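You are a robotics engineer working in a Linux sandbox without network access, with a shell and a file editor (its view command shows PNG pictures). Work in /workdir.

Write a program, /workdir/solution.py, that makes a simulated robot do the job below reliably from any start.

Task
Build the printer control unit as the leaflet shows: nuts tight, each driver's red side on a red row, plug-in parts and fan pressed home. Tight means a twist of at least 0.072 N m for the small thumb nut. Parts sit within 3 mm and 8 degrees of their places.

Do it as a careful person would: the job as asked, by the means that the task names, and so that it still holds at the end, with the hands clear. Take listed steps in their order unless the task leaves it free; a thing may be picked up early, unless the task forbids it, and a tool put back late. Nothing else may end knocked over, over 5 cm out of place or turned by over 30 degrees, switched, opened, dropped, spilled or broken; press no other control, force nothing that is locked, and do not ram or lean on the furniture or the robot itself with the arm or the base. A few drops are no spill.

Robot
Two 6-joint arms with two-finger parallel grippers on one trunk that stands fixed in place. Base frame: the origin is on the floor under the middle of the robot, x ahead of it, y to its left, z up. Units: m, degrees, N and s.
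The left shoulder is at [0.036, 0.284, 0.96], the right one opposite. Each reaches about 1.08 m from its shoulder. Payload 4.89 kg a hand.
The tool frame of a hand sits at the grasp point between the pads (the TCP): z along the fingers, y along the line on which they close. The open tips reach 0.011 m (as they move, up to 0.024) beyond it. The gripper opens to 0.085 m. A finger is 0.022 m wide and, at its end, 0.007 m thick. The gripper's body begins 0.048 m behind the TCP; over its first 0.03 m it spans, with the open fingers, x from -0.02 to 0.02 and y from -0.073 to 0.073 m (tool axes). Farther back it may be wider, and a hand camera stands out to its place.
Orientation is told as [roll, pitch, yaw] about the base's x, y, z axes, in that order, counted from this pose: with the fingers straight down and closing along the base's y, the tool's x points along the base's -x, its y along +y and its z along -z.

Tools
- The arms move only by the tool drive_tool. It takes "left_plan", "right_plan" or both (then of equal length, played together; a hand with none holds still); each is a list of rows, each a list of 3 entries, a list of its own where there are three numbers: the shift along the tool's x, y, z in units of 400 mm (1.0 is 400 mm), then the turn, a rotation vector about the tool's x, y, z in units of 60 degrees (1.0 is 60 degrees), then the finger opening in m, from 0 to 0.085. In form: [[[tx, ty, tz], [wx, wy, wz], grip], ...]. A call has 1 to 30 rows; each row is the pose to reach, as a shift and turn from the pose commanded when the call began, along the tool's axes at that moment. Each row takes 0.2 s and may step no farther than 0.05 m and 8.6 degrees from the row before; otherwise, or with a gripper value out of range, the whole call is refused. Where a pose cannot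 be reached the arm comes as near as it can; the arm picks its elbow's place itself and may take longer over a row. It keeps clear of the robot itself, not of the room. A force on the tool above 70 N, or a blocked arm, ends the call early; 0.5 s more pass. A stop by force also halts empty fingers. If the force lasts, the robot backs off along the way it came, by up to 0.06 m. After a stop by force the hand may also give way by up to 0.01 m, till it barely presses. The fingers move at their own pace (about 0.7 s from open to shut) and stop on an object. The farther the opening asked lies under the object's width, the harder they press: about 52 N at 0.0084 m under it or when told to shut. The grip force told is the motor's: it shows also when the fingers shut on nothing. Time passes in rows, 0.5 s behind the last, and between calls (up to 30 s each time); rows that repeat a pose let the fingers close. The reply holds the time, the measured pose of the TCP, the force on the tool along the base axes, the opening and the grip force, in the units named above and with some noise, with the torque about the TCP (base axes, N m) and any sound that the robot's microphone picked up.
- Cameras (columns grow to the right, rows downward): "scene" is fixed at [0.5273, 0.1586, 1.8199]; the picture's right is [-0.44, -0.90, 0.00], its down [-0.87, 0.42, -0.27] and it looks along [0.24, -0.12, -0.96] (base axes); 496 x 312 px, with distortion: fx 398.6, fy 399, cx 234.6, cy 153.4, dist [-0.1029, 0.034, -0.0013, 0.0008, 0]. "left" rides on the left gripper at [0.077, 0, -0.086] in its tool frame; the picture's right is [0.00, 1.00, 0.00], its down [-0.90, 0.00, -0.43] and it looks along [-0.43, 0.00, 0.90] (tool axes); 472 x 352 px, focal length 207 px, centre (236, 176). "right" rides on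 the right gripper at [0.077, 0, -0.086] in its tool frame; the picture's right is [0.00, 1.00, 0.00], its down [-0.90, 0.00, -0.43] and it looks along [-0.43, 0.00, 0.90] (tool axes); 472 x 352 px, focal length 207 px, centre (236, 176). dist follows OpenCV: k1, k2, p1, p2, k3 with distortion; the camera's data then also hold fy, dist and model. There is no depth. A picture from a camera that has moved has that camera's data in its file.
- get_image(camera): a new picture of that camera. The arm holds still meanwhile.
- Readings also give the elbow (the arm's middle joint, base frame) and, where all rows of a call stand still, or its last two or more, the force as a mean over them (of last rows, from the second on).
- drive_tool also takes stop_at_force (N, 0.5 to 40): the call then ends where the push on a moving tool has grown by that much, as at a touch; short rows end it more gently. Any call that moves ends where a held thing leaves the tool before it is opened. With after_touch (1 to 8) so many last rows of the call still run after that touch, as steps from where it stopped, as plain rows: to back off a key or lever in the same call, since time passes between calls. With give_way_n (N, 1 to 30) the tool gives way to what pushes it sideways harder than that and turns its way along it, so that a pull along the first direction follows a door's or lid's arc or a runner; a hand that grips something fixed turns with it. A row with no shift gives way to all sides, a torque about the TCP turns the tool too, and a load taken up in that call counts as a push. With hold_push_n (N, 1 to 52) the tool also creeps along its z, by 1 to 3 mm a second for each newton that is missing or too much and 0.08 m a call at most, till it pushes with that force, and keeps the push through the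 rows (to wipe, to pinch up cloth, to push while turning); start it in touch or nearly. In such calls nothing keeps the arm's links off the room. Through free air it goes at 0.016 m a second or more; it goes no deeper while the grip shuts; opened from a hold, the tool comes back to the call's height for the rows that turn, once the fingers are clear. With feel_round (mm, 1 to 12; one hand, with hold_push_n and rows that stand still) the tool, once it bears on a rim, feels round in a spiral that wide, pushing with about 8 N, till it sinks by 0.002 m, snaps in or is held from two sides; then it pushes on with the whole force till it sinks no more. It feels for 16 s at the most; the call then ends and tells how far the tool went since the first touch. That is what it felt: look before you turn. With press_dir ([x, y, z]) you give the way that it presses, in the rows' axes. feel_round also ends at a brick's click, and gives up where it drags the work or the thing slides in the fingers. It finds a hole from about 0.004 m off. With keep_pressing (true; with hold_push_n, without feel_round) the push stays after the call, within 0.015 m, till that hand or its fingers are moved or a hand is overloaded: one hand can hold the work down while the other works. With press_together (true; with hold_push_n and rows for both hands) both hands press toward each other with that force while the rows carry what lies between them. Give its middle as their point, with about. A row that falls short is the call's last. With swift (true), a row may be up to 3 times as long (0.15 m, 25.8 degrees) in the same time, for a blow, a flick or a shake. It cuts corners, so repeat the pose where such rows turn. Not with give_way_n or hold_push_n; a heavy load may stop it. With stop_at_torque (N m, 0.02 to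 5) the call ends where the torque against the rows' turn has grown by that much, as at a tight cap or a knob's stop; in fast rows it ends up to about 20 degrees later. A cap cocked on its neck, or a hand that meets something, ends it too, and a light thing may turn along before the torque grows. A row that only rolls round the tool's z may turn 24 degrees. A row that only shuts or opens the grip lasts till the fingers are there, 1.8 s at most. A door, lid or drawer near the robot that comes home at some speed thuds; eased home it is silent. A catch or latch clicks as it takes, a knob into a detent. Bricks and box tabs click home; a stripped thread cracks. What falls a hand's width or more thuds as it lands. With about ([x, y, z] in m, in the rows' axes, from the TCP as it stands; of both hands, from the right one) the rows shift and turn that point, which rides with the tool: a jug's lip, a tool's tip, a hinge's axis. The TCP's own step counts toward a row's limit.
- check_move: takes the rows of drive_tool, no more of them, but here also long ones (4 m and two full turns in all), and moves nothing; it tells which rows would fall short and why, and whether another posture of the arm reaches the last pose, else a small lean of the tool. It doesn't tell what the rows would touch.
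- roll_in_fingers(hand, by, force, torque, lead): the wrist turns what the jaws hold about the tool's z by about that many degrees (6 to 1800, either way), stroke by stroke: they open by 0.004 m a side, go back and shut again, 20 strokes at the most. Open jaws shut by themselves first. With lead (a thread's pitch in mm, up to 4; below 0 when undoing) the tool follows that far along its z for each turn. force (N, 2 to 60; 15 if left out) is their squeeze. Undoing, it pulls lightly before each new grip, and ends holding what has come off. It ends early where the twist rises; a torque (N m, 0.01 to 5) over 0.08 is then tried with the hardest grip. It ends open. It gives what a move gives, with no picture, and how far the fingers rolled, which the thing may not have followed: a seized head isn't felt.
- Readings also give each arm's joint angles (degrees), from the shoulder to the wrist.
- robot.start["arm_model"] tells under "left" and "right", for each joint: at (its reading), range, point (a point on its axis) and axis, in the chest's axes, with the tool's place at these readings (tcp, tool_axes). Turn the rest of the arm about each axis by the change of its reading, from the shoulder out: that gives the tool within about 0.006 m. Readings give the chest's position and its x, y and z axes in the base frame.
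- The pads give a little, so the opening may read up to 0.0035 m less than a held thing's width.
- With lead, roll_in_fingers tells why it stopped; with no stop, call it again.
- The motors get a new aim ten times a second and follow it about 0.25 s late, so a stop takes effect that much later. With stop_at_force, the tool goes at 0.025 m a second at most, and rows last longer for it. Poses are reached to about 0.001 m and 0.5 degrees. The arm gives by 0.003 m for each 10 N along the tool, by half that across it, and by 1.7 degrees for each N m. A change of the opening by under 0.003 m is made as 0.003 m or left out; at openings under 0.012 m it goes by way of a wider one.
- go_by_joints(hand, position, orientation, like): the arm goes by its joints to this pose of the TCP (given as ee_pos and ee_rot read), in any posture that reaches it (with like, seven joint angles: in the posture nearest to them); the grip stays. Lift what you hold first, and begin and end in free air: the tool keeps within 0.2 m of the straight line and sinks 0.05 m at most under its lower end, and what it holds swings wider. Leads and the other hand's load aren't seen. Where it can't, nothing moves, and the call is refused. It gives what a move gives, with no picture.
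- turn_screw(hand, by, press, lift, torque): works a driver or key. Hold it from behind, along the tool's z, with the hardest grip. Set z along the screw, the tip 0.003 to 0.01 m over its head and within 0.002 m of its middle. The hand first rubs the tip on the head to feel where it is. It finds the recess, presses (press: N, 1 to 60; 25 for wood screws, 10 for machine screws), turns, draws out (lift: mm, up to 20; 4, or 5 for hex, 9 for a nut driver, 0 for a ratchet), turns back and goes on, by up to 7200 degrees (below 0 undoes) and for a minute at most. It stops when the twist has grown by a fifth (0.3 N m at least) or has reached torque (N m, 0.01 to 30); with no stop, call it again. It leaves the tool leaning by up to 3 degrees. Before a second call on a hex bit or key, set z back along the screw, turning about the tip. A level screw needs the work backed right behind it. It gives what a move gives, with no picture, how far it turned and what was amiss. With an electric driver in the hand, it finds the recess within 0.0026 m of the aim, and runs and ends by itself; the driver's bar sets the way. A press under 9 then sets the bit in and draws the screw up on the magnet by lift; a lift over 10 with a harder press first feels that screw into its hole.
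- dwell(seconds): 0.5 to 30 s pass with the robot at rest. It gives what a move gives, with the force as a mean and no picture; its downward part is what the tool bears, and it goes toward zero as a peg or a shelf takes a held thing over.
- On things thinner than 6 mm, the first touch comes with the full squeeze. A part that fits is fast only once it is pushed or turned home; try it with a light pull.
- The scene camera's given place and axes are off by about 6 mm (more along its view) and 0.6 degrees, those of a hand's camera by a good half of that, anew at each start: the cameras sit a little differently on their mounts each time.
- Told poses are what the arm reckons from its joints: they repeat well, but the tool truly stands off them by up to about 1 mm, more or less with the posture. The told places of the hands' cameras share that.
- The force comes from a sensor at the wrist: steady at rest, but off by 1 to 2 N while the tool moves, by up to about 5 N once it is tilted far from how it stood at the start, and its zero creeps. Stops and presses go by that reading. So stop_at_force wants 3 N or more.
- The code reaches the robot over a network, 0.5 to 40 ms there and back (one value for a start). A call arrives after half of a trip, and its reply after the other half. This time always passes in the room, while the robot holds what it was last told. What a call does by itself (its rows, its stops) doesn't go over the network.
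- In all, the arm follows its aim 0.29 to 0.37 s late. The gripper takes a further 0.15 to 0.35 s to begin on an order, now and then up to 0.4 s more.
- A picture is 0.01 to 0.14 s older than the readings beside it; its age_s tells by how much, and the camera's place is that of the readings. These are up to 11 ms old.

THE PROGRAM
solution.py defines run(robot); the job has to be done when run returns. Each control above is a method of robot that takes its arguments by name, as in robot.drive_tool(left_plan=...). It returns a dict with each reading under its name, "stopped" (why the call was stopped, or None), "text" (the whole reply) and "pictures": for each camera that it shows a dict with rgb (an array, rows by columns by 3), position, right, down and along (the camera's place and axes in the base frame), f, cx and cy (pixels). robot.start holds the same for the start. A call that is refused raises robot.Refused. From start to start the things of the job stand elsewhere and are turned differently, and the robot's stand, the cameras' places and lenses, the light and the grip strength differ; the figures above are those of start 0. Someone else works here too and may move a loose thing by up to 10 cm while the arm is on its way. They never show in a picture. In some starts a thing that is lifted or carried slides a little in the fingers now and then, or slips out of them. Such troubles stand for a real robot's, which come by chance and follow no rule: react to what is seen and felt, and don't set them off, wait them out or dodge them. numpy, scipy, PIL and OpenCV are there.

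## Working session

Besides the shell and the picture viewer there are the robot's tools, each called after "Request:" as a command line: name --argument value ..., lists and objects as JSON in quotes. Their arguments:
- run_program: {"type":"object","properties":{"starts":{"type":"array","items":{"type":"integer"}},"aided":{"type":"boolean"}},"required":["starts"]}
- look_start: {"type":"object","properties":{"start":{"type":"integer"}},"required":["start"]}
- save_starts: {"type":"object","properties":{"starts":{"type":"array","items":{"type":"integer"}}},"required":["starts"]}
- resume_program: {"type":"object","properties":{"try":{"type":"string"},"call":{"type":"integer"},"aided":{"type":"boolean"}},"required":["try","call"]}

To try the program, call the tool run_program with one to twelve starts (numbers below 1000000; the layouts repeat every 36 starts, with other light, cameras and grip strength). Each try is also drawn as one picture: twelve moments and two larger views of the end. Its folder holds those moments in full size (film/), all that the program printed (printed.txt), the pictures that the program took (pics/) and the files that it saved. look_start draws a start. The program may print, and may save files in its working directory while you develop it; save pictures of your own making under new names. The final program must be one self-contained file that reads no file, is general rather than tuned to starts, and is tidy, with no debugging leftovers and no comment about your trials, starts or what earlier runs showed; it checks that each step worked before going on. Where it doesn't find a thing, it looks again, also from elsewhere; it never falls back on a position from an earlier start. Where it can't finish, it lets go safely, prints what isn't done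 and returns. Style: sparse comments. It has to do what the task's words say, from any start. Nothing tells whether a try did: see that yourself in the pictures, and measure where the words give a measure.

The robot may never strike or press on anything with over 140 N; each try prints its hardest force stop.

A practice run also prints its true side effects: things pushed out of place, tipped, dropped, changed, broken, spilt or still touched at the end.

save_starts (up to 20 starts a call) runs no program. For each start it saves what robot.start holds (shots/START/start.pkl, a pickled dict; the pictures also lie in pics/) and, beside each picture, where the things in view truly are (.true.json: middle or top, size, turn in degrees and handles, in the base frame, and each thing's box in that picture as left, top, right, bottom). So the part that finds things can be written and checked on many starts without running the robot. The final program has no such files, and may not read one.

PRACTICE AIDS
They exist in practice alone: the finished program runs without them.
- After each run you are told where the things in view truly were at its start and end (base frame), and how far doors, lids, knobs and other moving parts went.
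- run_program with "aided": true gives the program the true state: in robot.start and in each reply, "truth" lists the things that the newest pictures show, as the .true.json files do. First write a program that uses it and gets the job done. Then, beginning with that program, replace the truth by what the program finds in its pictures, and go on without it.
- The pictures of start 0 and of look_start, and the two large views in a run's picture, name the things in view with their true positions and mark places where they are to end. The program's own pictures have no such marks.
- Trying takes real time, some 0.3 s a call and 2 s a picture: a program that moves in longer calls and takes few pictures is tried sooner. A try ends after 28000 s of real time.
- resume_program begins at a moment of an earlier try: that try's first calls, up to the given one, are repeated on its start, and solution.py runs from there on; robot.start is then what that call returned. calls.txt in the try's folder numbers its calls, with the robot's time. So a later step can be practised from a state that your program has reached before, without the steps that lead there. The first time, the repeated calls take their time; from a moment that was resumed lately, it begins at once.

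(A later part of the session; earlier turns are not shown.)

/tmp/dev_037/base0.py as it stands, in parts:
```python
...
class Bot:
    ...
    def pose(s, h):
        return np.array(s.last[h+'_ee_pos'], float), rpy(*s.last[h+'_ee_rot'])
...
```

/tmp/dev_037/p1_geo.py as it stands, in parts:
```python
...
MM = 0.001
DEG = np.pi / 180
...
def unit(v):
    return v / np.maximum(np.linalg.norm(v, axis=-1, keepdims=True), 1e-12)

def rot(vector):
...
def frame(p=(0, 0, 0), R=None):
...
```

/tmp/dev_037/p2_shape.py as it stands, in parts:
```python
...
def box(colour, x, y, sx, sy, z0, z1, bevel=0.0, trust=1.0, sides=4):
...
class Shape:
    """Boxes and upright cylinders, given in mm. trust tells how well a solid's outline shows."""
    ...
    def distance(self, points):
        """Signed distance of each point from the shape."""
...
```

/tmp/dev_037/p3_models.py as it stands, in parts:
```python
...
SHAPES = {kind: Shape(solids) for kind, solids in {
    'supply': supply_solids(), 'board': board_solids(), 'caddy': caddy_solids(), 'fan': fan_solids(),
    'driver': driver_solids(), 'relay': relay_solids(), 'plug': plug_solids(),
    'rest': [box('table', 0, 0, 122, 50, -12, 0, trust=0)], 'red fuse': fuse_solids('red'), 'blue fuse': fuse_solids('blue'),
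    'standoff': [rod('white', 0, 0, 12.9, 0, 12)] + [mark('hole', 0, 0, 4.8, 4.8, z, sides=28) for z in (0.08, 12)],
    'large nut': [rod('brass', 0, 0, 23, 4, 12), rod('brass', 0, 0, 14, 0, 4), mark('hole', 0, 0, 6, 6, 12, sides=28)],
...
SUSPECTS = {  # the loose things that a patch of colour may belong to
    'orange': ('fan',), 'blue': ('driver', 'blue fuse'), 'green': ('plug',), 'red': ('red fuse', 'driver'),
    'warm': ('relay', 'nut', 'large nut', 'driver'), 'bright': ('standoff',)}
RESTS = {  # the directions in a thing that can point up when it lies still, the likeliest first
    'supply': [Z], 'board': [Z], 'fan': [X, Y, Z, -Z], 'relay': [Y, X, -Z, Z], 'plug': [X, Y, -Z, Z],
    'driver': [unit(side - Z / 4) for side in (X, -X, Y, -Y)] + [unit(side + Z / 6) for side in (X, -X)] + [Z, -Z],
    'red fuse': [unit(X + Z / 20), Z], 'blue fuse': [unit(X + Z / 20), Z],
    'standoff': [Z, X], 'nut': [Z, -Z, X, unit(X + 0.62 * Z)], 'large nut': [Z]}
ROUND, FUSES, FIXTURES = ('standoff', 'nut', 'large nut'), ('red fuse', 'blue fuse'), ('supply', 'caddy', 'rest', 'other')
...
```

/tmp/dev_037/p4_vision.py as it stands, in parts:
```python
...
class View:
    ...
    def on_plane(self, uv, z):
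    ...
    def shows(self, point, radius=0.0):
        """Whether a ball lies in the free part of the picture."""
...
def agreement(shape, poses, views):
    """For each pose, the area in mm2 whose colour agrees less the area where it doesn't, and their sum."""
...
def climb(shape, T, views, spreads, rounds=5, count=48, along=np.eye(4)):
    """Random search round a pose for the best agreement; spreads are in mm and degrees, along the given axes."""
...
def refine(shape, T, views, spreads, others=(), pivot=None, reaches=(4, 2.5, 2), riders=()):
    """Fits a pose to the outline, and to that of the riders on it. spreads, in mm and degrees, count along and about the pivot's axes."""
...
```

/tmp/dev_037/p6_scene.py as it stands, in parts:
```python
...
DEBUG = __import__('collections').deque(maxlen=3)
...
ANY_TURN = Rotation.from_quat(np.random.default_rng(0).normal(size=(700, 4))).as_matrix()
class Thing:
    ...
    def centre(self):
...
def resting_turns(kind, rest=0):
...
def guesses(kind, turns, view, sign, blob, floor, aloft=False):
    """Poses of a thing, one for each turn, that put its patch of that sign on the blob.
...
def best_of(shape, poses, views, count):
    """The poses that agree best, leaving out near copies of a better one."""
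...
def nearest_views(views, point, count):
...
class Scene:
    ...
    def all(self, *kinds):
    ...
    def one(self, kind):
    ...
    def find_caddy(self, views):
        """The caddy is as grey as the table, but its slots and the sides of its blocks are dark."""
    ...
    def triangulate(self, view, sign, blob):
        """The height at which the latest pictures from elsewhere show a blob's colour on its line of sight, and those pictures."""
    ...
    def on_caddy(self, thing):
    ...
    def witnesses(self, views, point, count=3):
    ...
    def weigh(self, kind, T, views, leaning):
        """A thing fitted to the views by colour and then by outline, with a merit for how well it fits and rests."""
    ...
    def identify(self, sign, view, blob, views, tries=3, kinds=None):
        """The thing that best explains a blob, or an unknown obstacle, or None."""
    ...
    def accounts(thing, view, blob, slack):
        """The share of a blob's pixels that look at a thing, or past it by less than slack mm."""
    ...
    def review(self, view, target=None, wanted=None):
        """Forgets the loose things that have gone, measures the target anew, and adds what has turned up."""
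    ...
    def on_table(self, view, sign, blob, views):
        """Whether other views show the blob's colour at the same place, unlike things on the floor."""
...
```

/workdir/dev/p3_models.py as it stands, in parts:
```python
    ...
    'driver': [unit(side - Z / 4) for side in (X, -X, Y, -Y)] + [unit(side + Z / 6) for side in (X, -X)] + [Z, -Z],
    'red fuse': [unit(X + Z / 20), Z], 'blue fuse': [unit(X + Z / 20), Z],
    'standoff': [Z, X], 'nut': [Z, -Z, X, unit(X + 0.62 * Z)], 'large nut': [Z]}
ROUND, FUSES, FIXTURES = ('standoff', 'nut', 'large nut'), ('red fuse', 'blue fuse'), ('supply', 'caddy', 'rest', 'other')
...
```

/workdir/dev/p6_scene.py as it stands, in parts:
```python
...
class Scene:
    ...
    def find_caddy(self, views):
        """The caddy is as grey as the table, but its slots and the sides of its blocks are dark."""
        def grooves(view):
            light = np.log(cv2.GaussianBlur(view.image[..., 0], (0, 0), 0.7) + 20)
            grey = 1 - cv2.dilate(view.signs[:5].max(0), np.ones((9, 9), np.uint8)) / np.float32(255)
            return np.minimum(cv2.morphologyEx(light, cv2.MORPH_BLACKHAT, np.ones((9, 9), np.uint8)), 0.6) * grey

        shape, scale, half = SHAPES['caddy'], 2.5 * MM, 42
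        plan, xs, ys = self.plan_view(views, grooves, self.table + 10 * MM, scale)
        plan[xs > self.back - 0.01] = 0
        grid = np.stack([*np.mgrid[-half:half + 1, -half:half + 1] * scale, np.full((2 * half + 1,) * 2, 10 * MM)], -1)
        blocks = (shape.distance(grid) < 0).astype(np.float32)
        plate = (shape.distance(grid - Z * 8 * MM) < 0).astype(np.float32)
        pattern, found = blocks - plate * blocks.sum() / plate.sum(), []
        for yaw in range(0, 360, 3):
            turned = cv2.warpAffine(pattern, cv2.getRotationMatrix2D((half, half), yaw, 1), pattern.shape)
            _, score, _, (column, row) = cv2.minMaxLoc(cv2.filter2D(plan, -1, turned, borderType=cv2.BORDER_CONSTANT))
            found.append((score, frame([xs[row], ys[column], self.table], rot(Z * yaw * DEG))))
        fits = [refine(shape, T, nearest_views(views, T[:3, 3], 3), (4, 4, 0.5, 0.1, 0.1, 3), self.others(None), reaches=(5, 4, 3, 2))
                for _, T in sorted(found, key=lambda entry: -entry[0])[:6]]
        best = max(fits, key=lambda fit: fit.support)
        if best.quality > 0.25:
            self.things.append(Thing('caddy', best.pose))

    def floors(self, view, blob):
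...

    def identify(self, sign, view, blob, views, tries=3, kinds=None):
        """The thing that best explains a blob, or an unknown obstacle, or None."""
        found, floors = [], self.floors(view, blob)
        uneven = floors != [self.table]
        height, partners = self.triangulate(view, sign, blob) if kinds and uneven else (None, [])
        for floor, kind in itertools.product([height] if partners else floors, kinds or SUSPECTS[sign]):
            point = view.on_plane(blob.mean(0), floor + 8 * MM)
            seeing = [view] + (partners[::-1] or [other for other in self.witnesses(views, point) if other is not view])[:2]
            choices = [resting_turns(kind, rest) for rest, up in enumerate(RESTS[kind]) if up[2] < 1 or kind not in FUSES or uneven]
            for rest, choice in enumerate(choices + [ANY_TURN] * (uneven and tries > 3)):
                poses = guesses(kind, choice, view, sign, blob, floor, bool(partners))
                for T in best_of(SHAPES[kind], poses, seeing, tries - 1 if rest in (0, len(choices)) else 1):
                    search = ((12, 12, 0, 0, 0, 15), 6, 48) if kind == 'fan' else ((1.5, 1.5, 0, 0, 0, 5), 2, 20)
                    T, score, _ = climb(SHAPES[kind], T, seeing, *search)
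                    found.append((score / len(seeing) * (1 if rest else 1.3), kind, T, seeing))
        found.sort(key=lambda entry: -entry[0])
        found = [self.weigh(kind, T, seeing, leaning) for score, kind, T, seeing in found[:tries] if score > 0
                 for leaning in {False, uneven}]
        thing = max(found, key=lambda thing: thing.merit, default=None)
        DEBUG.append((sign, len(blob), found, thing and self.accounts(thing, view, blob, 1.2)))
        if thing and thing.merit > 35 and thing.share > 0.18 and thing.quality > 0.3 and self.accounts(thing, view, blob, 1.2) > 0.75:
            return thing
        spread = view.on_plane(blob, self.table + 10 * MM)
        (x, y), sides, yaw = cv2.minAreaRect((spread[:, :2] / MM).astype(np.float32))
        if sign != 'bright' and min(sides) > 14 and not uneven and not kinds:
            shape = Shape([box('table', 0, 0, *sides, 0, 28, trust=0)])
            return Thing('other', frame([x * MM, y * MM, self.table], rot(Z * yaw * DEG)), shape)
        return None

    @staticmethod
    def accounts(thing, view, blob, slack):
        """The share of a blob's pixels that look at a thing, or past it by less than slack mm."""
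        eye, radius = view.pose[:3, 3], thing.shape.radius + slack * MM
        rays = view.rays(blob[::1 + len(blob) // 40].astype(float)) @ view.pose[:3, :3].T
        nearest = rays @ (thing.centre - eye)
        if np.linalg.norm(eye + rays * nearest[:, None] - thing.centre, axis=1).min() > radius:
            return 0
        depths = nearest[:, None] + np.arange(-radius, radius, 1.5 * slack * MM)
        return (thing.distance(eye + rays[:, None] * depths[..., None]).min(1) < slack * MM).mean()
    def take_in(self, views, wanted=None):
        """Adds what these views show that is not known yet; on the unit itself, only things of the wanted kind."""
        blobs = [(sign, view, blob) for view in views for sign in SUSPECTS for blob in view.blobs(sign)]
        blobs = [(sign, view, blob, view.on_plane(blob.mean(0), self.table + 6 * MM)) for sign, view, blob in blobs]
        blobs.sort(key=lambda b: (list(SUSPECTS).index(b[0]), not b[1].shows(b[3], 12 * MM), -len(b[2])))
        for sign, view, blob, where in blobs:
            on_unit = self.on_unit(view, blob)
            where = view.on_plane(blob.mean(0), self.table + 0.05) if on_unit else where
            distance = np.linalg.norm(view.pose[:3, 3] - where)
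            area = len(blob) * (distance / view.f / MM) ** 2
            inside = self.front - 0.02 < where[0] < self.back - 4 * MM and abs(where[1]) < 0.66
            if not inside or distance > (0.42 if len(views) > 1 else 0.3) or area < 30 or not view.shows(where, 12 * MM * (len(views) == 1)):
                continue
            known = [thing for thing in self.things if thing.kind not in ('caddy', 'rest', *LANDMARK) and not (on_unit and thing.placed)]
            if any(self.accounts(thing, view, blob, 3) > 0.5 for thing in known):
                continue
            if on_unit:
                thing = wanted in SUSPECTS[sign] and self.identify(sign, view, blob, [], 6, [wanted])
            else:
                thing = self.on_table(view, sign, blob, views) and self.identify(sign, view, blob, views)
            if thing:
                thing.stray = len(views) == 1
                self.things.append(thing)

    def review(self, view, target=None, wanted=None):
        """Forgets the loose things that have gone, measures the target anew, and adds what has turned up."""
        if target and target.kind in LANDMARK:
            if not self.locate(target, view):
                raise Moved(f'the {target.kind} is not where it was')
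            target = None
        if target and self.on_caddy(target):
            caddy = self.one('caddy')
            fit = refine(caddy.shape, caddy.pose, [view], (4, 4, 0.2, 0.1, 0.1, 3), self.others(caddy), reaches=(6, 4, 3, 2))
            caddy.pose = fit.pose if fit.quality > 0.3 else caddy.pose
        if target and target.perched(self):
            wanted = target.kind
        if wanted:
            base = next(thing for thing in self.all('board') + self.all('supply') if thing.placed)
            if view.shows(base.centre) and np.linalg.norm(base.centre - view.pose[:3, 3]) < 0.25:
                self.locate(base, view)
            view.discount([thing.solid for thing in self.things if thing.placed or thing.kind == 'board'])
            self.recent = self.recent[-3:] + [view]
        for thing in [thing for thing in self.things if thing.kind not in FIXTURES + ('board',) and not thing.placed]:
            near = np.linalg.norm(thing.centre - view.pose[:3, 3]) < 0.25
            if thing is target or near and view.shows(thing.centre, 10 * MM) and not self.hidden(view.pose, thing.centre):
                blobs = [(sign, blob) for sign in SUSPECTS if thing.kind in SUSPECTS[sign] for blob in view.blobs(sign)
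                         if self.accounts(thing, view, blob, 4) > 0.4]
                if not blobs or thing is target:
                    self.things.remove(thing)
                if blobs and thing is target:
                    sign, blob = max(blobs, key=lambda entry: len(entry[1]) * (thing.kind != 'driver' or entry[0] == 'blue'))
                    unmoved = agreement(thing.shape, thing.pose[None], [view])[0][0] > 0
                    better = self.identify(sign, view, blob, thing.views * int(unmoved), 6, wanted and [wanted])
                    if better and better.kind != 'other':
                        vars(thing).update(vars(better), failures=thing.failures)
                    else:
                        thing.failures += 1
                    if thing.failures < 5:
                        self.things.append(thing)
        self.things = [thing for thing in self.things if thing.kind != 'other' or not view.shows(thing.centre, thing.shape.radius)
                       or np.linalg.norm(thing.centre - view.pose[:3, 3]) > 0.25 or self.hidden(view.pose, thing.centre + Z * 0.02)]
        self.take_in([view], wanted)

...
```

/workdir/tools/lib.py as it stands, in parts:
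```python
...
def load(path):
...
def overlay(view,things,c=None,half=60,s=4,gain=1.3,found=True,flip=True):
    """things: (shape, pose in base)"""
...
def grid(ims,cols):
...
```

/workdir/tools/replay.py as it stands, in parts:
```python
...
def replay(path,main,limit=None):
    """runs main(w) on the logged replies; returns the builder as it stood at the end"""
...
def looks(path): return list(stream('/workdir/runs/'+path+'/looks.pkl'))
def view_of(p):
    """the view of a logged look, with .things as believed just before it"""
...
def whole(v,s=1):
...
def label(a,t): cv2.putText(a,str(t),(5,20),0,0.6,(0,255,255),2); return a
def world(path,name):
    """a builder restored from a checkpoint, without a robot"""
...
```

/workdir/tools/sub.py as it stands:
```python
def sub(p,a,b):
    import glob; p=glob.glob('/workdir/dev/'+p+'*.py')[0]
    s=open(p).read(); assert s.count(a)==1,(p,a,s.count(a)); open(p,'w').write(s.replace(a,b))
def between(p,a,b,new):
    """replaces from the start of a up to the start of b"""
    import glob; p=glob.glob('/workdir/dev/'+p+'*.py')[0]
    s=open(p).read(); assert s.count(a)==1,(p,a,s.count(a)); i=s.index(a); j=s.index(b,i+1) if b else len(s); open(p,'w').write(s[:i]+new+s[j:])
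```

View /workdir/v/a.png

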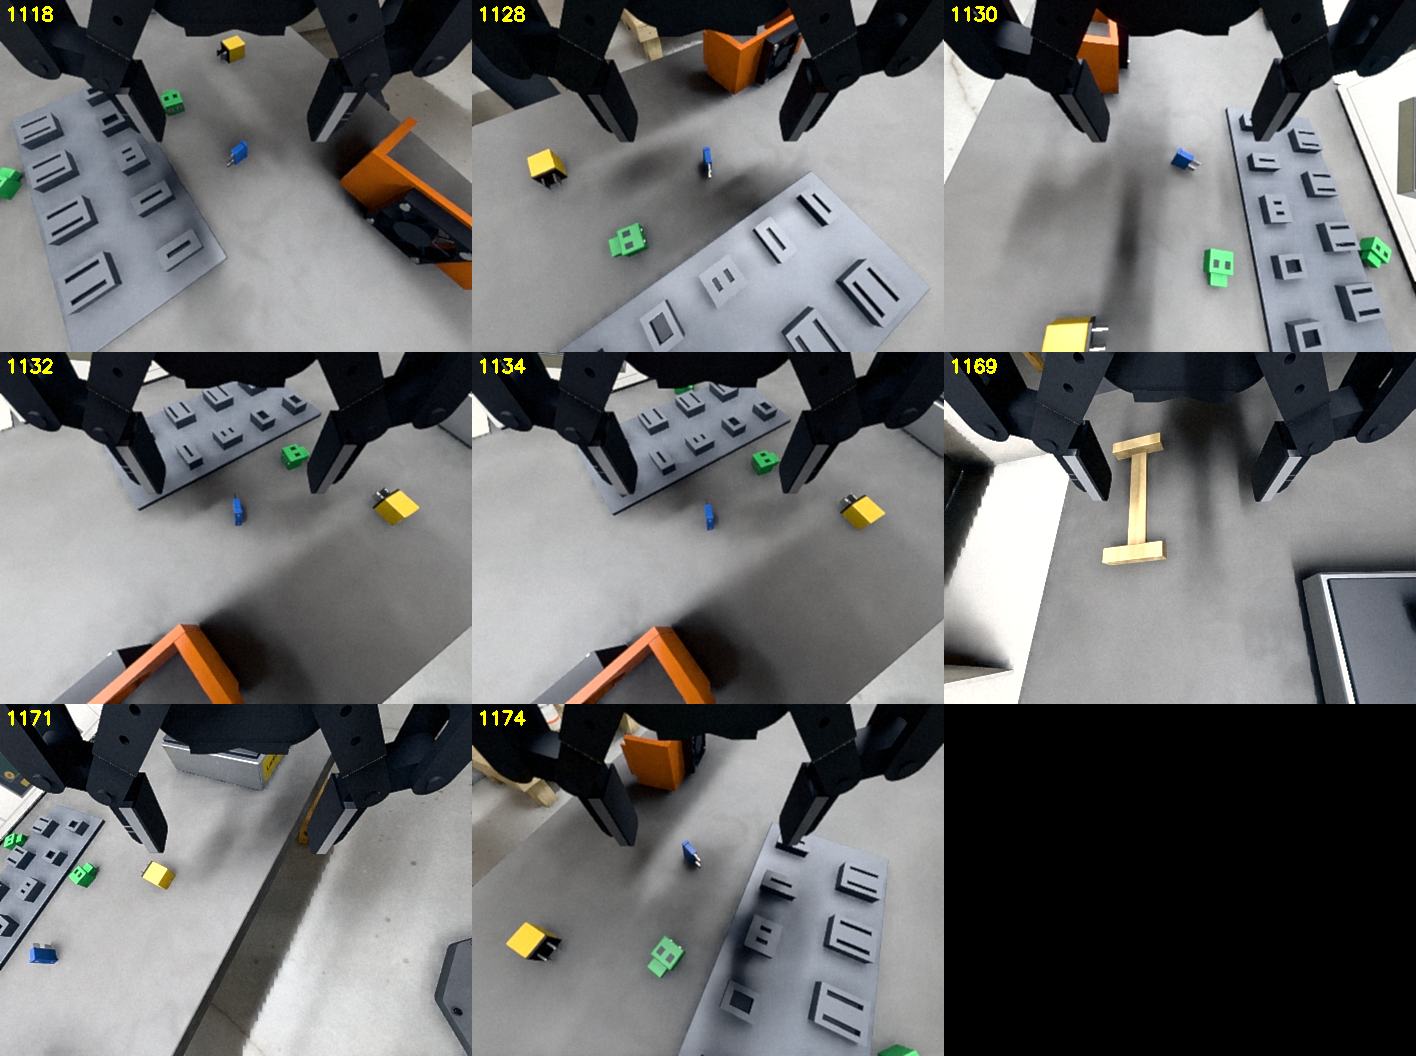

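```bash
cd /workdir && cat > /tmp/e.py <<'E'
exec(open('/workdir/tools/sub.py').read())
sub('p3',"    'red fuse': [unit(X + Z / 20), Z], 'blue fuse': [unit(X + Z / 20), Z],\n","    'red fuse': [unit(X + Z / 20), Y, -Z, Z], 'blue fuse': [unit(X + Z / 20), Y, -Z, Z],\n")
between('p6',"    def identify(self","    @staticmethod\n    def accounts",'''    def identify(self, sign, view, blob, views, tries=3, sought=None):
        """The thing that best explains a blob, or None. A kind that is sought may lie in any way, others as they usually do."""
        found, floors = [], self.floors(view, blob)
        uneven = floors != [self.table]
        askew = uneven or bool(sought)
        height, partners = self.triangulate(view, sign, blob) if sought and uneven else (None, [])
        for floor, kind in itertools.product([height] if partners else floors, [sought] if sought else SUSPECTS[sign]):
            point = view.on_plane(blob.mean(0), floor + 8 * MM)
            seeing = [view] + (partners[::-1] or [other for other in self.witnesses(views, point) if other is not view])[:2]
            choices = [resting_turns(kind, rest) for rest, up in enumerate(RESTS[kind]) if up[2] < 1 or kind not in FUSES or uneven]
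            for rest, choice in enumerate(choices + [ANY_TURN] * (askew and tries > 3)):
                poses = guesses(kind, choice, view, sign, blob, floor, bool(partners))
                for T in best_of(SHAPES[kind], poses, seeing, tries - 1 if rest in (0, len(choices)) else 1):
                    search = ((12, 12, 0, 0, 0, 15), 6, 48) if kind == 'fan' else ((1.5, 1.5, 0, 0, 0, 5), 2, 20)
                    T, score, _ = climb(SHAPES[kind], T, seeing, *search)
                    found.append((score / len(seeing) * (1 if rest else 1.3), kind, T, seeing))
        found.sort(key=lambda entry: -entry[0])
        found = [self.weigh(kind, T, seeing, leaning) for score, kind, T, seeing in found[:tries] if score > 0
                 for leaning in {False, askew}]
        thing = max(found, key=lambda thing: thing.merit, default=None)
        DEBUG.append((sign, len(blob), found, thing and self.accounts(thing, view, blob, 1.2)))
        share, quality = (0.45, 0.45) if sought and not uneven else (0.18, 0.3)
        good = thing and thing.merit > 35 and thing.share > share and thing.quality > quality
        return thing if good and self.accounts(thing, view, blob, 1.2) > 0.75 else None

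    def obstacle(self, sign, view, blob):
        """A box round a large patch of colour on the table that belongs to no known kind of thing, or None."""
        (x, y), sides, yaw = cv2.minAreaRect((view.on_plane(blob, self.table + 10 * MM)[:, :2] / MM).astype(np.float32))
        if sign == 'bright' or min(sides) <= 14 or self.floors(view, blob) != [self.table]:
            return None
        return Thing('other', frame([x * MM, y * MM, self.table], rot(Z * yaw * DEG)), Shape([box('table', 0, 0, *sides, 0, 28, trust=0)]))

''')
between('p6',"            if on_unit:\n                thing = wanted","            if thing:\n                thing.stray",'''            if not on_unit and not self.on_table(view, sign, blob, views):
                continue
            thing = not on_unit and self.identify(sign, view, blob, views)
            if not thing and wanted in SUSPECTS[sign] and (on_unit or area < 3 * (SHAPES[wanted].radius / MM) ** 2):
                thing = self.identify(sign, view, blob, [], 6, wanted)
            thing = thing or not on_unit and self.obstacle(sign, view, blob)
''')
sub('p6',"""                    unmoved = agreement(thing.shape, thing.pose[None], [view])[0][0] > 0
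                    better = self.identify(sign, view, blob, thing.views * int(unmoved), 6, wanted and [wanted])
                    if better and better.kind != 'other':
""","""                    views = thing.views if agreement(thing.shape, thing.pose[None], [view])[0][0] > 0 else []
                    better = not wanted and self.identify(sign, view, blob, views, 6) or self.identify(sign, view, blob, views, 6, thing.kind)
                    if better:
""")
E
python3 /tmp/e.py; cat > /tmp/b.py <<'E'
exec(open('/workdir/tools/replay.py').read())
L={p['call']:p for p in looks('037_start49') if 556<=p['call']<=590 or 1100<p['call']<1176}
sc=world('037_start49','13').scene
if sys.argv[1]=='1':
    RESTS['blue fuse'][1:3]=[]
for k in (568,572,579,584,1105,1118,1128,1130,1132,1171,1174):
    v=view_of(L[k]); sc.things=[t for t in v.things if t.kind!='blue fuse']; sc.recent=[]; t0=time.time()
    sc.review(v,None,'blue fuse')
    print(sys.argv[1],k,'%.1fs'%(time.time()-t0),[(t.centre.round(3).tolist(),t.pose[2,:3].round(2).tolist(),round(t.merit),round(t.quality,2),round(t.share,2)) for t in sc.all('blue fuse')],flush=True)
E
(python3 /tmp/b.py 0 >/tmp/o0 2>&1 & python3 /tmp/b.py 1 > /tmp/o1 2>&1; wait); cat /tmp/o0 /tmp/o1 | sed 's/np.float64//g'
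```

```text
0 568 0.4s [([0.825, 0.317, 0.741], [-0.53, -0.4, -0.75], 182, 0.62, 0.9)]
0 572 0.2s [([0.818, 0.314, 0.739], [-0.01, 1.0, -0.01], 137, 0.47, 0.88)]
0 579 0.3s [([0.826, 0.319, 0.739], [0.0, -0.0, -1.0], 121, 0.49, 0.91)]
0 584 0.3s [([0.827, 0.317, 0.739], [-0.0, 1.0, -0.01], 206, 0.63, 0.81)]
0 1105 0.2s [([0.819, 0.316, 0.739], [-0.01, 1.0, -0.01], 189, 0.52, 0.88)]
0 1118 0.1s [([0.818, 0.314, 0.739], [-0.01, 1.0, -0.01], 184, 0.48, 0.89)]
0 1128 0.1s [([0.824, 0.309, 0.739], [-0.02, 1.0, -0.01], 82, 0.5, 0.67)]
0 1130 0.2s [([0.825, 0.312, 0.731], [1.0, -0.04, 0.05], 187, 0.37, 0.65)]
0 1132 0.1s [([0.824, 0.309, 0.739], [-0.0, 1.0, -0.0], 169, 0.81, 0.92)]
0 1171 0.1s [([0.825, 0.31, 0.739], [-0.0, 1.0, 0.0], 258, 0.63, 0.95)]
0 1174 0.1s [([0.824, 0.31, 0.739], [-0.04, 1.0, 0.02], 123, 0.43, 0.88)]
1 568 0.4s [([0.825, 0.317, 0.741], [-0.53, -0.4, -0.75], 182, 0.62, 0.9)]
1 572 0.3s [([0.825, 0.316, 0.738], [0.44, 0.82, 0.37], 167, 0.66, 0.9)]
1 579 0.3s [([0.826, 0.317, 0.739], [0.03, -1.0, -0.05], 164, 0.73, 0.9)]
1 584 0.4s [([0.819, 0.316, 0.739], [-0.03, 1.0, -0.09], 196, 0.54, 0.9)]
1 1105 0.2s [([0.839, 0.311, 0.731], [1.0, 0.02, 0.0], 154, 0.3, 0.75)]
1 1118 0.2s [([0.822, 0.311, 0.731], [1.0, 0.01, 0.04], 149, 0.32, 0.54)]
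1 1128 0.2s []
1 1130 0.2s [([0.825, 0.312, 0.731], [1.0, -0.04, 0.05], 187, 0.37, 0.65)]
1 1132 0.1s [([0.824, 0.309, 0.739], [0.0, -1.0, 0.01], 146, 0.8, 1.03)]
1 1171 0.1s [([0.835, 0.315, 0.731], [1.0, -0.0, 0.06], 197, 0.35, 0.98)]
1 1174 0.1s []
```

```bash
cd /workdir && awk -F'[][]' '$2>=565 && $2<=660' runs/037_start46/notes.txt | cut -c1-160; python3 tools/calls.py 037_start46 566 592 | cut -c1-150; cat > /tmp/c.py <<'E'
exec(open('/workdir/tools/replay.py').read())
L=[p for p in looks('037_start46') if 565<=p['call']<=650]
ims=[]
for p,q in zip(L,L[1:]):
    ts=[t for t in view_of(q).things if t.kind=='blue fuse']; v=view_of(p)
    if ts and v.shows(ts[0].centre) and np.linalg.norm(ts[0].centre-v.pose[:3,3])<0.2:
        ims.append(label(overlay(v,[ts[0].solid],half=45,s=4,found=False),p['call'])); print(p['call'],ts[0].centre.round(4),ts[0].pose[2,:3].round(2))
grid(ims[:12],4)
E
python3 /tmp/c.py
```

```text
[565] == checkpoint 13 call 565 t 1770.3
[565] === slot 14 blue fuse
[571] descent blue fuse move lowest True touched True early 6.8 [-0.4 -0.9  2.8]
[572] grip width 28.1 of 19.2
[574] SETBACK blue fuse Setback('the fingers did not get hold of it') take 
[575] === slot 14 blue fuse
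[580] descent blue fuse move lowest True touched True early 11.8 [ 0.4 -0.9  3.5]
[581] grip width 28.1 of 19.2
[583] SETBACK blue fuse Setback('the fingers did not get hold of it') take 
[584] === slot 14 blue fuse
[589] descent blue fuse move lowest True touched True early 7.2 [-0.3 -1.3  2.3]
[590] grip width 33.1 of 19.2
[592] SETBACK blue fuse Setback('the fingers did not get hold of it') take 
[593] === slot 14 blue fuse
[598] descent blue fuse move lowest True touched True early 11.4 [ 0.5 -1.1  3.2]
[599] grip width 33.1 of 19.2
[601] SETBACK blue fuse Setback('the fingers did not get hold of it') take 
[602] === slot 14 blue fuse
[607] descent blue fuse move lowest True touched True early 6.1 [ 0.6 -0.7  3.5]
[608] grip width 39.2 of 24.1
[610] SETBACK blue fuse Setback('the fingers did not get hold of it') take 
[638] === slot 14 blue fuse
[643] descent blue fuse move lowest True touched False early -2.9 [-0.7 -0.7  2.7]
[644] grip width 18.4 of 21.4
[656] descent blue fuse pass lowest True touched True early -1.1 [ 0.4 -0.8  2.9]
[658] grip width 18.0 of 18.3
566 r 20r [462.8 208.7 -94.3] [-0.   0.2 88.1] g0  -> [ 598.4 -439.7  930.2] [-0.1  0.  -0.2] F [0.2 0.3 0.5] w0.0 t 1775.3  
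567 l 16r [-318.9    2.3  134.6] [  5.9 -23.6  27.5] g85  -> [918.5 442.8 796.1] [ -0.2 -24.  -27.7] F [-0.6 -0.6  1.7] w85.0 t 1779.8  
568 get_image left
569 l 6r [ 0.6  1.4 17.7] [ 0.3 -0.1 -3.9] g28  -> [925.4 441.7 779.9] [ -1.9 -24.2 -23.6] F [-0.1 -0.6  2. ] w28.1 t 1782.8  
570 l 1r [0. 0. 0.] [-0. -0.  0.] g28  -> [925.4 441.7 779.8] [ -1.9 -24.2 -23.6] F [ 0.  -0.4  1.6] w28.1 t 1783.7  
571 l 7r [ 0.1 -1.  20.8] [ 0.2  0.2 -0.2] g28 {'stop_at_force': 4} -> [929.6 439.1 769.6] [ -2.4 -24.2 -23.4] F [-0.4 -0.9  2.8] w28.1 t 1785.4 stopp
572 l 1r [-0.  -0.  -1.2] [ 0. -0.  0.] g28  -> [929.  439.1 770.4] [ -2.3 -24.1 -23.4] F [-0.3 -0.3  1. ] w28.1 t 1786.2  
573 l 1r [0. 0. 0.] [-0. -0. -0.] g28  -> [929.1 439.1 770.6] [ -2.3 -24.2 -23.5] F [-0.2 -0.4  1.4] w28.1 t 1787.1  
574 l 3r [  0.3  -0.4 -22.1] [-0.1  0.2 -0.1] g28  -> [920.5 443.  790.7] [ -2.2 -23.7 -23.5] F [-0.4 -0.3  1.2] w28.1 t 1788.4  
575 l 4r [  0.   0. -30.] [0. 0. 0.] g28  -> [909.6 449.3 817.8] [ -2.2 -23.7 -23.5] F [-0.6 -0.6  1.1] w28.1 t 1789.9  
576 l 13r [-30.   -3.2  -0.3] [ -8.2  22.6 -29.2] g38  -> [933.3 435.  829.9] [-0.2  0.   5.7] F [ 0.4 -0.4  2.4] w38.2 t 1794.1  
577 get_image left
578 l 13r [-2.7 -0.3 54.4] [  2.9 -11.7  29.6] g28  -> [936.8 435.6 775.2] [  0.1 -11.8 -23.9] F [-0.2  0.   2. ] w28.1 t 1798.7  
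579 l 1r [0. 0. 0.] [-0.  0. -0.] g28  -> [936.8 435.6 775.4] [  0.1 -11.8 -23.9] F [-0.1 -0.1  2. ] w28.1 t 1799.6  
580 l 7r [ 0.3 -1.1 20.5] [ 0.1 -0.2  0.1] g28 {'stop_at_force': 4} -> [937.8 434.5 769.5] [  0.1 -11.8 -23.9] F [ 0.4 -0.9  3.5] w28.1 t 1801.0 stopp
581 l 1r [ 0.   0.  -1.2] [-0.  0. -0.] g28  -> [937.4 434.9 770.4] [  0.1 -11.8 -23.9] F [-0.2 -0.6  2.2] w28.1 t 1801.9  
582 l 1r [0. 0. 0.] [-0.  0. -0.] g28  -> [937.5 434.8 770.6] [  0.1 -11.8 -23.9] F [-0.3 -0.4  2.1] w28.1 t 1802.8  
583 l 2r [  0.4  -0.6 -17. ] [ 0.1 -0.2  0.1] g28  -> [933.6 435.5 786.5] [  0.  -12.3 -23.9] F [ 0.1 -0.5  2. ] w28.1 t 1803.9  
584 l 4r [  0.   0. -30.] [-0.  0.  0.] g28  -> [928.  438.1 816.3] [  0.  -12.3 -23.9] F [-0.1 -0.1  1.5] w28.1 t 1805.4  
585 l 6r [ 0.1  0.2 24.7] [0.  0.3 0.1] g48  -> [932.4 436.2 792.5] [  0.2 -11.8 -23.9] F [-0.5 -0.7  2.4] w47.9 t 1808.4  
586 get_image left
587 l 11r [15.8 -0.1 11.8] [  0.3 -24.2   0.2] g33  -> [920.3 441.3 777.4] [ -0.1 -36.1 -24.3] F [-0.5 -0.6  1.8] w33.1 t 1812.8  
588 l 1r [0. 0. 0.] [ 0.  0. -0.] g33  -> [920.3 441.3 777.6] [ -0.1 -36.1 -24.3] F [-0.6 -0.9  1.8] w33.1 t 1813.6  
589 l 7r [-0.1  0.3 21. ] [-0.2  0.1 -0.2] g33 {'stop_at_force': 4} -> [926.8 438.5 769.4] [ -0.2 -36.1 -24.2] F [-0.3 -1.3  2.3] w33.1 t 1815.3 stopp
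590 l 1r [ 0.   0.  -1.7] [-0. -0. -0.] g33  -> [925.5 439.4 770.3] [ -0.1 -36.1 -24.2] F [-0.7 -0.6  0.9] w33.1 t 1816.2  
591 l 1r [0. 0. 0.] [-0.  0. -0.] g33  -> [925.6 439.3 770.4] [ -0.1 -36.1 -24.3] F [-0.6 -0.8  1.4] w33.1 t 1817.1  
592 l 3r [  0.2  -0.2 -21.2] [-0.2  0.1 -0.2] g33  -> [913.5 444.2 787.1] [ -0.1 -36.1 -23.7] F [-0.7 -0.5  1.3] w33.1 t 1818.4  
568 [0.9353 0.4347 0.738 ] [ 1.   -0.04  0.05]
577 [0.9323 0.4365 0.7336] [0.98 0.   0.18]
586 [0.9366 0.4342 0.7383] [ 1.   -0.    0.06]
595 [0.9398 0.4328 0.7338] [ 1.   -0.01  0.02]
604 [0.9371 0.434  0.7381] [ 1.   -0.02  0.08]
```

View /workdir/v/a.png

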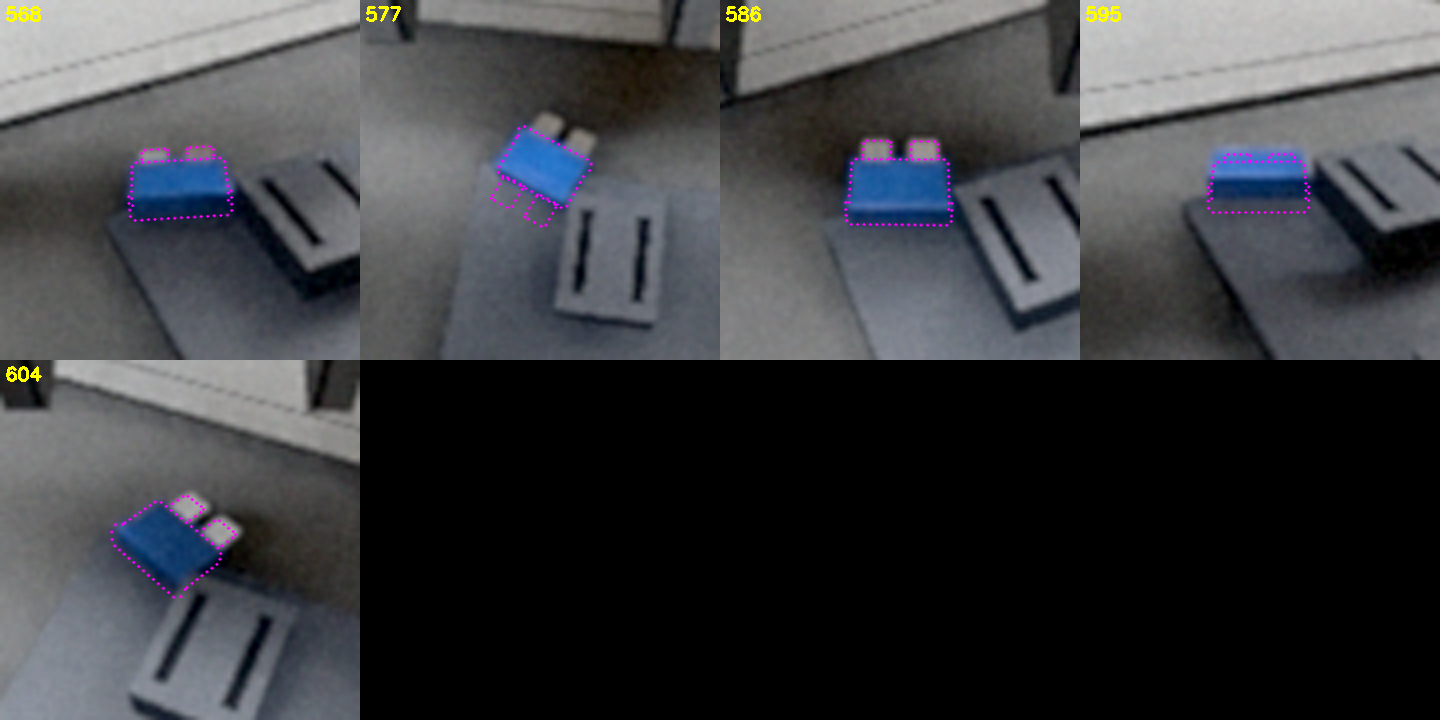

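```bash
cd /workdir && cat > /tmp/c.py <<'E'
exec(open('/workdir/tools/replay.py').read())
L=looks('037_start46'); last=None; ims=[]
for p in L:
    c=[T for k,T,_,_ in p['things'] if k=='caddy']
    d=c and (c[0][:2,3].round(3).tolist(),round(np.degrees(np.arctan2(c[0][1,0],c[0][0,0]))))
    if d!=last: print(p['call'],d); last=d
    if p['call'] in (568,577,604) or p is L[14]: ims.append(whole(view_of(p)))
grid(ims,2)
E
python3 /tmp/c.py
```

```text
2 []
28 ([0.876, 0.353], -92)
640 ([0.886, 0.352], -91)
```

View /workdir/v/a.png

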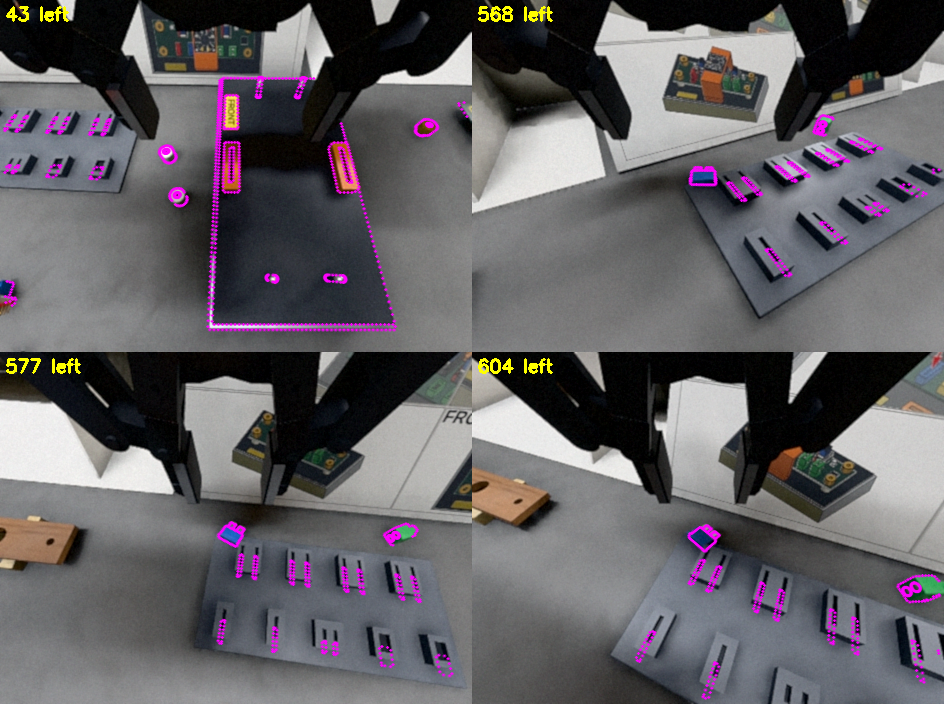

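```bash
cd /workdir && cat > /tmp/e.py <<'E'
exec(open('/workdir/tools/sub.py').read())
sub('p6',"""        fits = [refine(shape, T, nearest_views(views, T[:3, 3], 3), (4, 4, 0.5, 0.1, 0.1, 3), self.others(None), reaches=(5, 4, 3, 2))
                for _, T in sorted(found, key=lambda entry: -entry[0])[:6]]
        best = max(fits, key=lambda fit: fit.support)
        if best.quality > 0.25:
            self.things.append(Thing('caddy', best.pose))
""","""        best = max((self.fit_caddy(T, views) for _, T in sorted(found, key=lambda entry: -entry[0])[:6]), key=lambda fit: fit.support)
        if best.quality > 0.25:
            self.things.append(Thing('caddy', best.pose))

    def fit_caddy(self, T, views):
        \"\"\"The slots all run one way, and along them a fit easily settles in a wrong place.\"\"\"
        views, others = nearest_views(views, T[:3, 3], 3) or views[:1], self.others(self.one('caddy'))
        return max((refine(SHAPES['caddy'], T @ frame(Y * y * MM), views, (4, 4, 0.3, 0.1, 0.1, 3), others, reaches=(5, 4, 3, 2))
                    for y in (0, -5, 5, -10, 10)), key=lambda fit: fit.support)
""")
sub('p6',"""        if target and self.on_caddy(target):
            caddy = self.one('caddy')
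            fit = refine(caddy.shape, caddy.pose, [view], (4, 4, 0.2, 0.1, 0.1, 3), self.others(caddy), reaches=(6, 4, 3, 2))
            caddy.pose = fit.pose if fit.quality > 0.3 else caddy.pose
""","""        caddy = self.one('caddy')
        if target and caddy and caddy.distance(target.centre) < 0.025:
            fit = self.fit_caddy(caddy.pose, [view])
            caddy.pose = fit.pose if fit.quality > 0.3 and fit.support > 30 else caddy.pose
""")
E
python3 /tmp/e.py; ls runs | grep -E "^0(26|27|30|31|37)" | tr '\n' ' '; ls shots | head -50 | tr '\n' ' '; cat > /tmp/b.py <<'E'
exec(open('/workdir/tools/replay.py').read())
import json
def true(s):
    for f in glob.glob(f'/workdir/shots/{s%36}/pics/*.true.json'):
        d=json.load(open(f)); d=d['things'] if isinstance(d,dict) else d
        for t in d:
            if 'caddy' in t['name']: return np.array(t.get('centre') or t.get('middle'))[:2]
runs=['037_start46','037_start47','037_start49','037_start51','031_start50','031_start52','030_start40','030_start42','030_start44','030_start45','027_start79','027_start39','027_start41','027_start38'][int(sys.argv[1])::2]
for run in runs:
    L=looks(run); sc=world(run,'placed').scene; S=[view_of(p) for p in L[:12]]; tr=true(int(run.split('start')[1]))
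    for s in S: s.arm.mount=next(p['mount'] for p in L[12:] if p['hand']==s.arm.hand)
    v=view_of(L[12]); old=[t for t in v.things if t.kind=='caddy']; sc.things=[t for t in v.things if t.kind in ('supply','board','rest')]; t0=time.time()
    sc.find_caddy(S); c=sc.one('caddy'); e=lambda T:((T[:2,3]-(tr if tr is not None else c.pose[:2,3]))/MM).round(0).astype(int).tolist()
    out=[]; dt=time.time()-t0
    for p in L[12:]:
        v=view_of(p); near=[t for t in v.things if not t.placed and t.shape.radius<0.03 and c.distance(t.centre)<0.025 and np.linalg.norm(t.centre-v.pose[:3,3])<0.165 and v.shows(t.centre)]
        if near and len(out)<5 and not p['held']:
            sc.things=[t for t in v.things if t.kind!='caddy']+[c]; f=sc.fit_caddy(c.pose,[v]); out.append('%s q%.2f s%.0f'%(e(f.pose),f.quality,f.support))
    print(run,tr is not None,'old',old and e(old[0].pose),'new',e(c.pose),'%.0fs'%dt,' | '.join(out),flush=True)
E
(timeout 550 python3 /tmp/b.py 0 >/tmp/o0 2>&1 & timeout 550 python3 /tmp/b.py 1 > /tmp/o1 2>&1; wait); cat /tmp/o0 /tmp/o1
```

```text
026_start37 026_start43 026_start48 026_start54 027_start38 027_start39 027_start41 027_start79 030_start40 030_start42 030_start44 030_start45 031_start46 031_start47 031_start49 031_start50 031_start51 031_start52 037_start46 037_start47 037_start49 037_start51 0 1 10 11 12 13 14 15 16 17 18 19 2 20 21 22 23 24 25 26 27 28 29 3 30 31 32 33 34 35 4 5 6 7 8 9 037_start46 False old [-8, 0] new [0, 0] 2s [0, -1] q0.86 s154 | [1, 0] q0.90 s168 | [3, -2] q0.80 s131 | [2, -1] q0.85 s162
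037_start49 False old [0, 0] new [0, 0] 2s [1, 1] q0.81 s30 | [0, 0] q0.79 s34 | [1, 1] q0.79 s30 | [-2, -1] q0.86 s198 | [-1, -1] q0.93 s155
031_start50 False old [0, 0] new [0, 0] 2s [1, 2] q0.65 s74 | [0, 1] q0.83 s40
030_start40 False old [0, 0] new [0, 0] 2s [0, 0] q0.86 s212 | [0, 0] q0.88 s217 | [0, 0] q0.88 s215 | [-1, 1] q0.87 s172 | [0, 0] q0.86 s152
030_start44 False old [0, 0] new [0, 0] 1s [0, 0] q0.88 s147 | [-1, 1] q0.82 s146 | [0, 0] q0.90 s213 | [0, 0] q0.89 s70
027_start79 False old [0, 0] new [0, 0] 1s 
027_start41 False old [-10, 0] new [0, 0] 1s [0, 0] q0.89 s207
037_start47 False old [0, 0] new [0, 0] 2s 
037_start51 False old [0, 0] new [0, 0] 2s 
031_start52 False old [-7, 0] new [0, 0] 2s [3, -2] q0.62 s31
030_start42 False old [-8, 0] new [0, 0] 1s 
030_start45 False old [0, 0] new [0, 0] 1s [0, -1] q0.75 s120 | [0, 0] q0.85 s192 | [0, -2] q0.90 s144
027_start39 False old [-7, 0] new [0, 0] 2s [-1, 1] q0.81 s96 | [-1, 1] q0.88 s122 | [-1, -1] q0.84 s114
027_start38 False old [0, 0] new [0, 0] 2s [0, 0] q0.87 s220 | [1, 0] q0.86 s217 | [0, 0] q0.86 s215 | [-1, 0] q0.87 s210 | [-1, 0] q0.87 s210
```

```bash
cd /workdir && sed -i 's/fit.quality > 0.3 and fit.support > 30 else caddy.pose/fit.quality > 0.5 and fit.support > 50 else caddy.pose/' dev/p6_scene.py; awk -F'[][]' '$2>=698 && $2<=722 || $2>=812 && $2<=836' runs/037_start47/notes.txt | cut -c1-160; awk -F'[][]' '$2>=300 && $2<=330' runs/037_start46/notes.txt | cut -c1-160;  awk -F'[][]' '$2>=308 && $2<=335' runs/037_start51/notes.txt | cut -c1-160; cat tools/chain.py; cat dev/g9.py
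```

```text
[698] == checkpoint 15 call 698 t 2004.2
[698] === slot 16 plug
[704] descent plug move lowest True touched True early 3.9 [-0.9  0.   2.1]
[705] grip width 30.8 of 15.9
[707] SETBACK plug Setback('the fingers did not get hold of it') take 
[708] === slot 16 plug
[713] descent plug move lowest True touched True early -0.3 [-0.5 -0.6  0.6]
[715] grip width 20.7 of 21.0
[812] == checkpoint 17 call 812 t 2231.7
[812] === slot 18 fan
[819] descent fan pass lowest False touched True early 11.8 [-0.9 -0.3  1.1]
[820] grip width 19.9 of 5.5
[822] SETBACK fan Setback('the fingers did not get hold of it') take 
[823] === slot 18 fan
[828] descent fan pass lowest False touched False early -0.1 [-0.3  0.2  0.5]
[829] grip width 5.9 of 5.5
[833] hold fan 110 q 0.63 0.63 moved [-0.  -0.  -0.2] [-0.1 -0.1  0.2] w 5.9
[836] taker q 0.73 support 90 [-0.4 -0.   0.3] [-0.  -0.   0.3] short 0.0
[303] descent driver pass lowest True touched True early -1.7 [ 0.7 -0.6  3. ]
[305] grip width 20.5 of 20.5
[310]   second look [0.32, 0.55, 0.33, 0.56] 0.7
[311] hold driver 46 q 0.32 0.55 moved [ 0.4  0.  -3.8] [ -0.  -14.9   0. ] w 20.5
[311] SETBACK driver Setback('it has slid too far into the fingers to be passed on') hand_over 
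[318] === slot 9 driver
[323] descent driver pass lowest False touched False early -0.2 [1.  0.  2.7]
[324] grip width 20.5 of 20.5
[329]   second look [0.26, 0.49, 0.35, 0.58] 1.1
[330] hold driver 49 q 0.26 0.49 moved [-0.3 -0.1 -2.9] [-0.1 -9.7  0.2] w 20.5
[311] descent driver pass lowest True touched True early -1.3 [-0.6 -1.3  1.5]
[313] grip width 20.5 of 20.5
[318]   second look [0.34, 0.57, 0.31, 0.62] 0.7
[319] hold driver 46 q 0.34 0.57 moved [ 2.4 -0.  -2.6] [ -0.  -16.5   0. ] w 20.5
[319] SETBACK driver Setback('it has slid too far into the fingers to be passed on') hand_over 
[326] === slot 9 driver
[331] descent driver pass lowest True touched True early -1.0 [-0.4 -0.8  1.5]
[333] grip width 20.5 of 20.5
"""plans only: from any attitude and place, does fetch get a part into a setting hand?"""
exec(open('/workdir/tools/replay.py').read())
class Sim(Builder):
    def pick(s,find,uses):
        plan=s.best_grasp(find(),uses)
        if not plan:
            t=find()[0]; st=next(s.strokes(t),None) if t.shape.radius<0.03 and s.log.count('slide')<2 else None
            if not st: raise Setback('no way')
            t.pose=shifted(t.pose,st[2]); s.log.append('slide'); return s.pick(find,uses)
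        arm,thing,grasp,T,opening=plan
        s.travel(arm,T); arm.held,arm.hold,arm.span=thing,inv(T)@thing.pose,grasp.width; s.scene.things.remove(thing)
        s.log.append(f"{arm.hand[0]}:{grasp.use}{np.degrees(np.arccos(min(-T[2,2],1))):.0f}b{bite(thing.shape,inv(arm.hold),grasp.width):.0f}"); return arm,grasp
    def travel(s,arm,T,*a,**k):
        arm.readings[arm.hand+'_ee_pos']=T[:3,3]; arm.readings[arm.hand+'_ee_rot']=Rotation.from_matrix(T[:3,:3]@DOWN.T).as_euler('xyz',degrees=True)
    def check_grip(s,arm): pass
    def set_free(s,arm,depth):
        t=arm.held; P=arm.pose@arm.hold; h=s.scene.height(t.shape,P); P[2,3]-=h*MM
        s.log.append(f"down(tilt{tilt(P):.0f},drop{h-15:.0f})"); arm.held=None; s.scene.things.append(Thing(t.kind,P))
    def measure_hold(s,*a): raise End()
def chain(run,cp,slot,rest,xy,yaw):
    w=world(run,cp); w.__class__=Sim; w.log=[]; sl=w.slots[slot]; k=sl.kind; sc=w.scene
    for a in w.arms: a.look=lambda:None
    sc.things=[t for t in sc.things if t.placed or t.kind!=k]
    R=rot(Z*yaw*DEG)@resting_turns(k,rest)[0]; P=frame(np.array([*xy,0.8])-R@SHAPES[k].centre,R); P[2,3]-=sc.height(SHAPES[k],P)*MM
    if sc.room(SHAPES[k],P)<0: return None
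    sc.things.append(Thing(k,P)); t=time.time()
    try: w.fetch(sl); r='ok'
    except End: r='ok'
    except Setback as e: r='FAIL '+str(e)
    return r,time.time()-t,w.log,sc
SLOTS=(13,14); LIMIT[0]=5
def run(robot):
    w=Builder(Counting(robot)); WORLD.append(w); restore(w)
    try:
        for i in SLOTS:
            NOTE('=== slot',i); r=w.attempt(lambda:w.fill(w.slots[i]),w.slots[i].kind); checkpoint(w,str(i))
    except End: pass
    except Exception: traceback.print_exc(limit=-2)
    finally: save(); print(sum('SETBACK' in n for n in NOTES),'setbacks; done',sum(s.done for s in w.slots))
```

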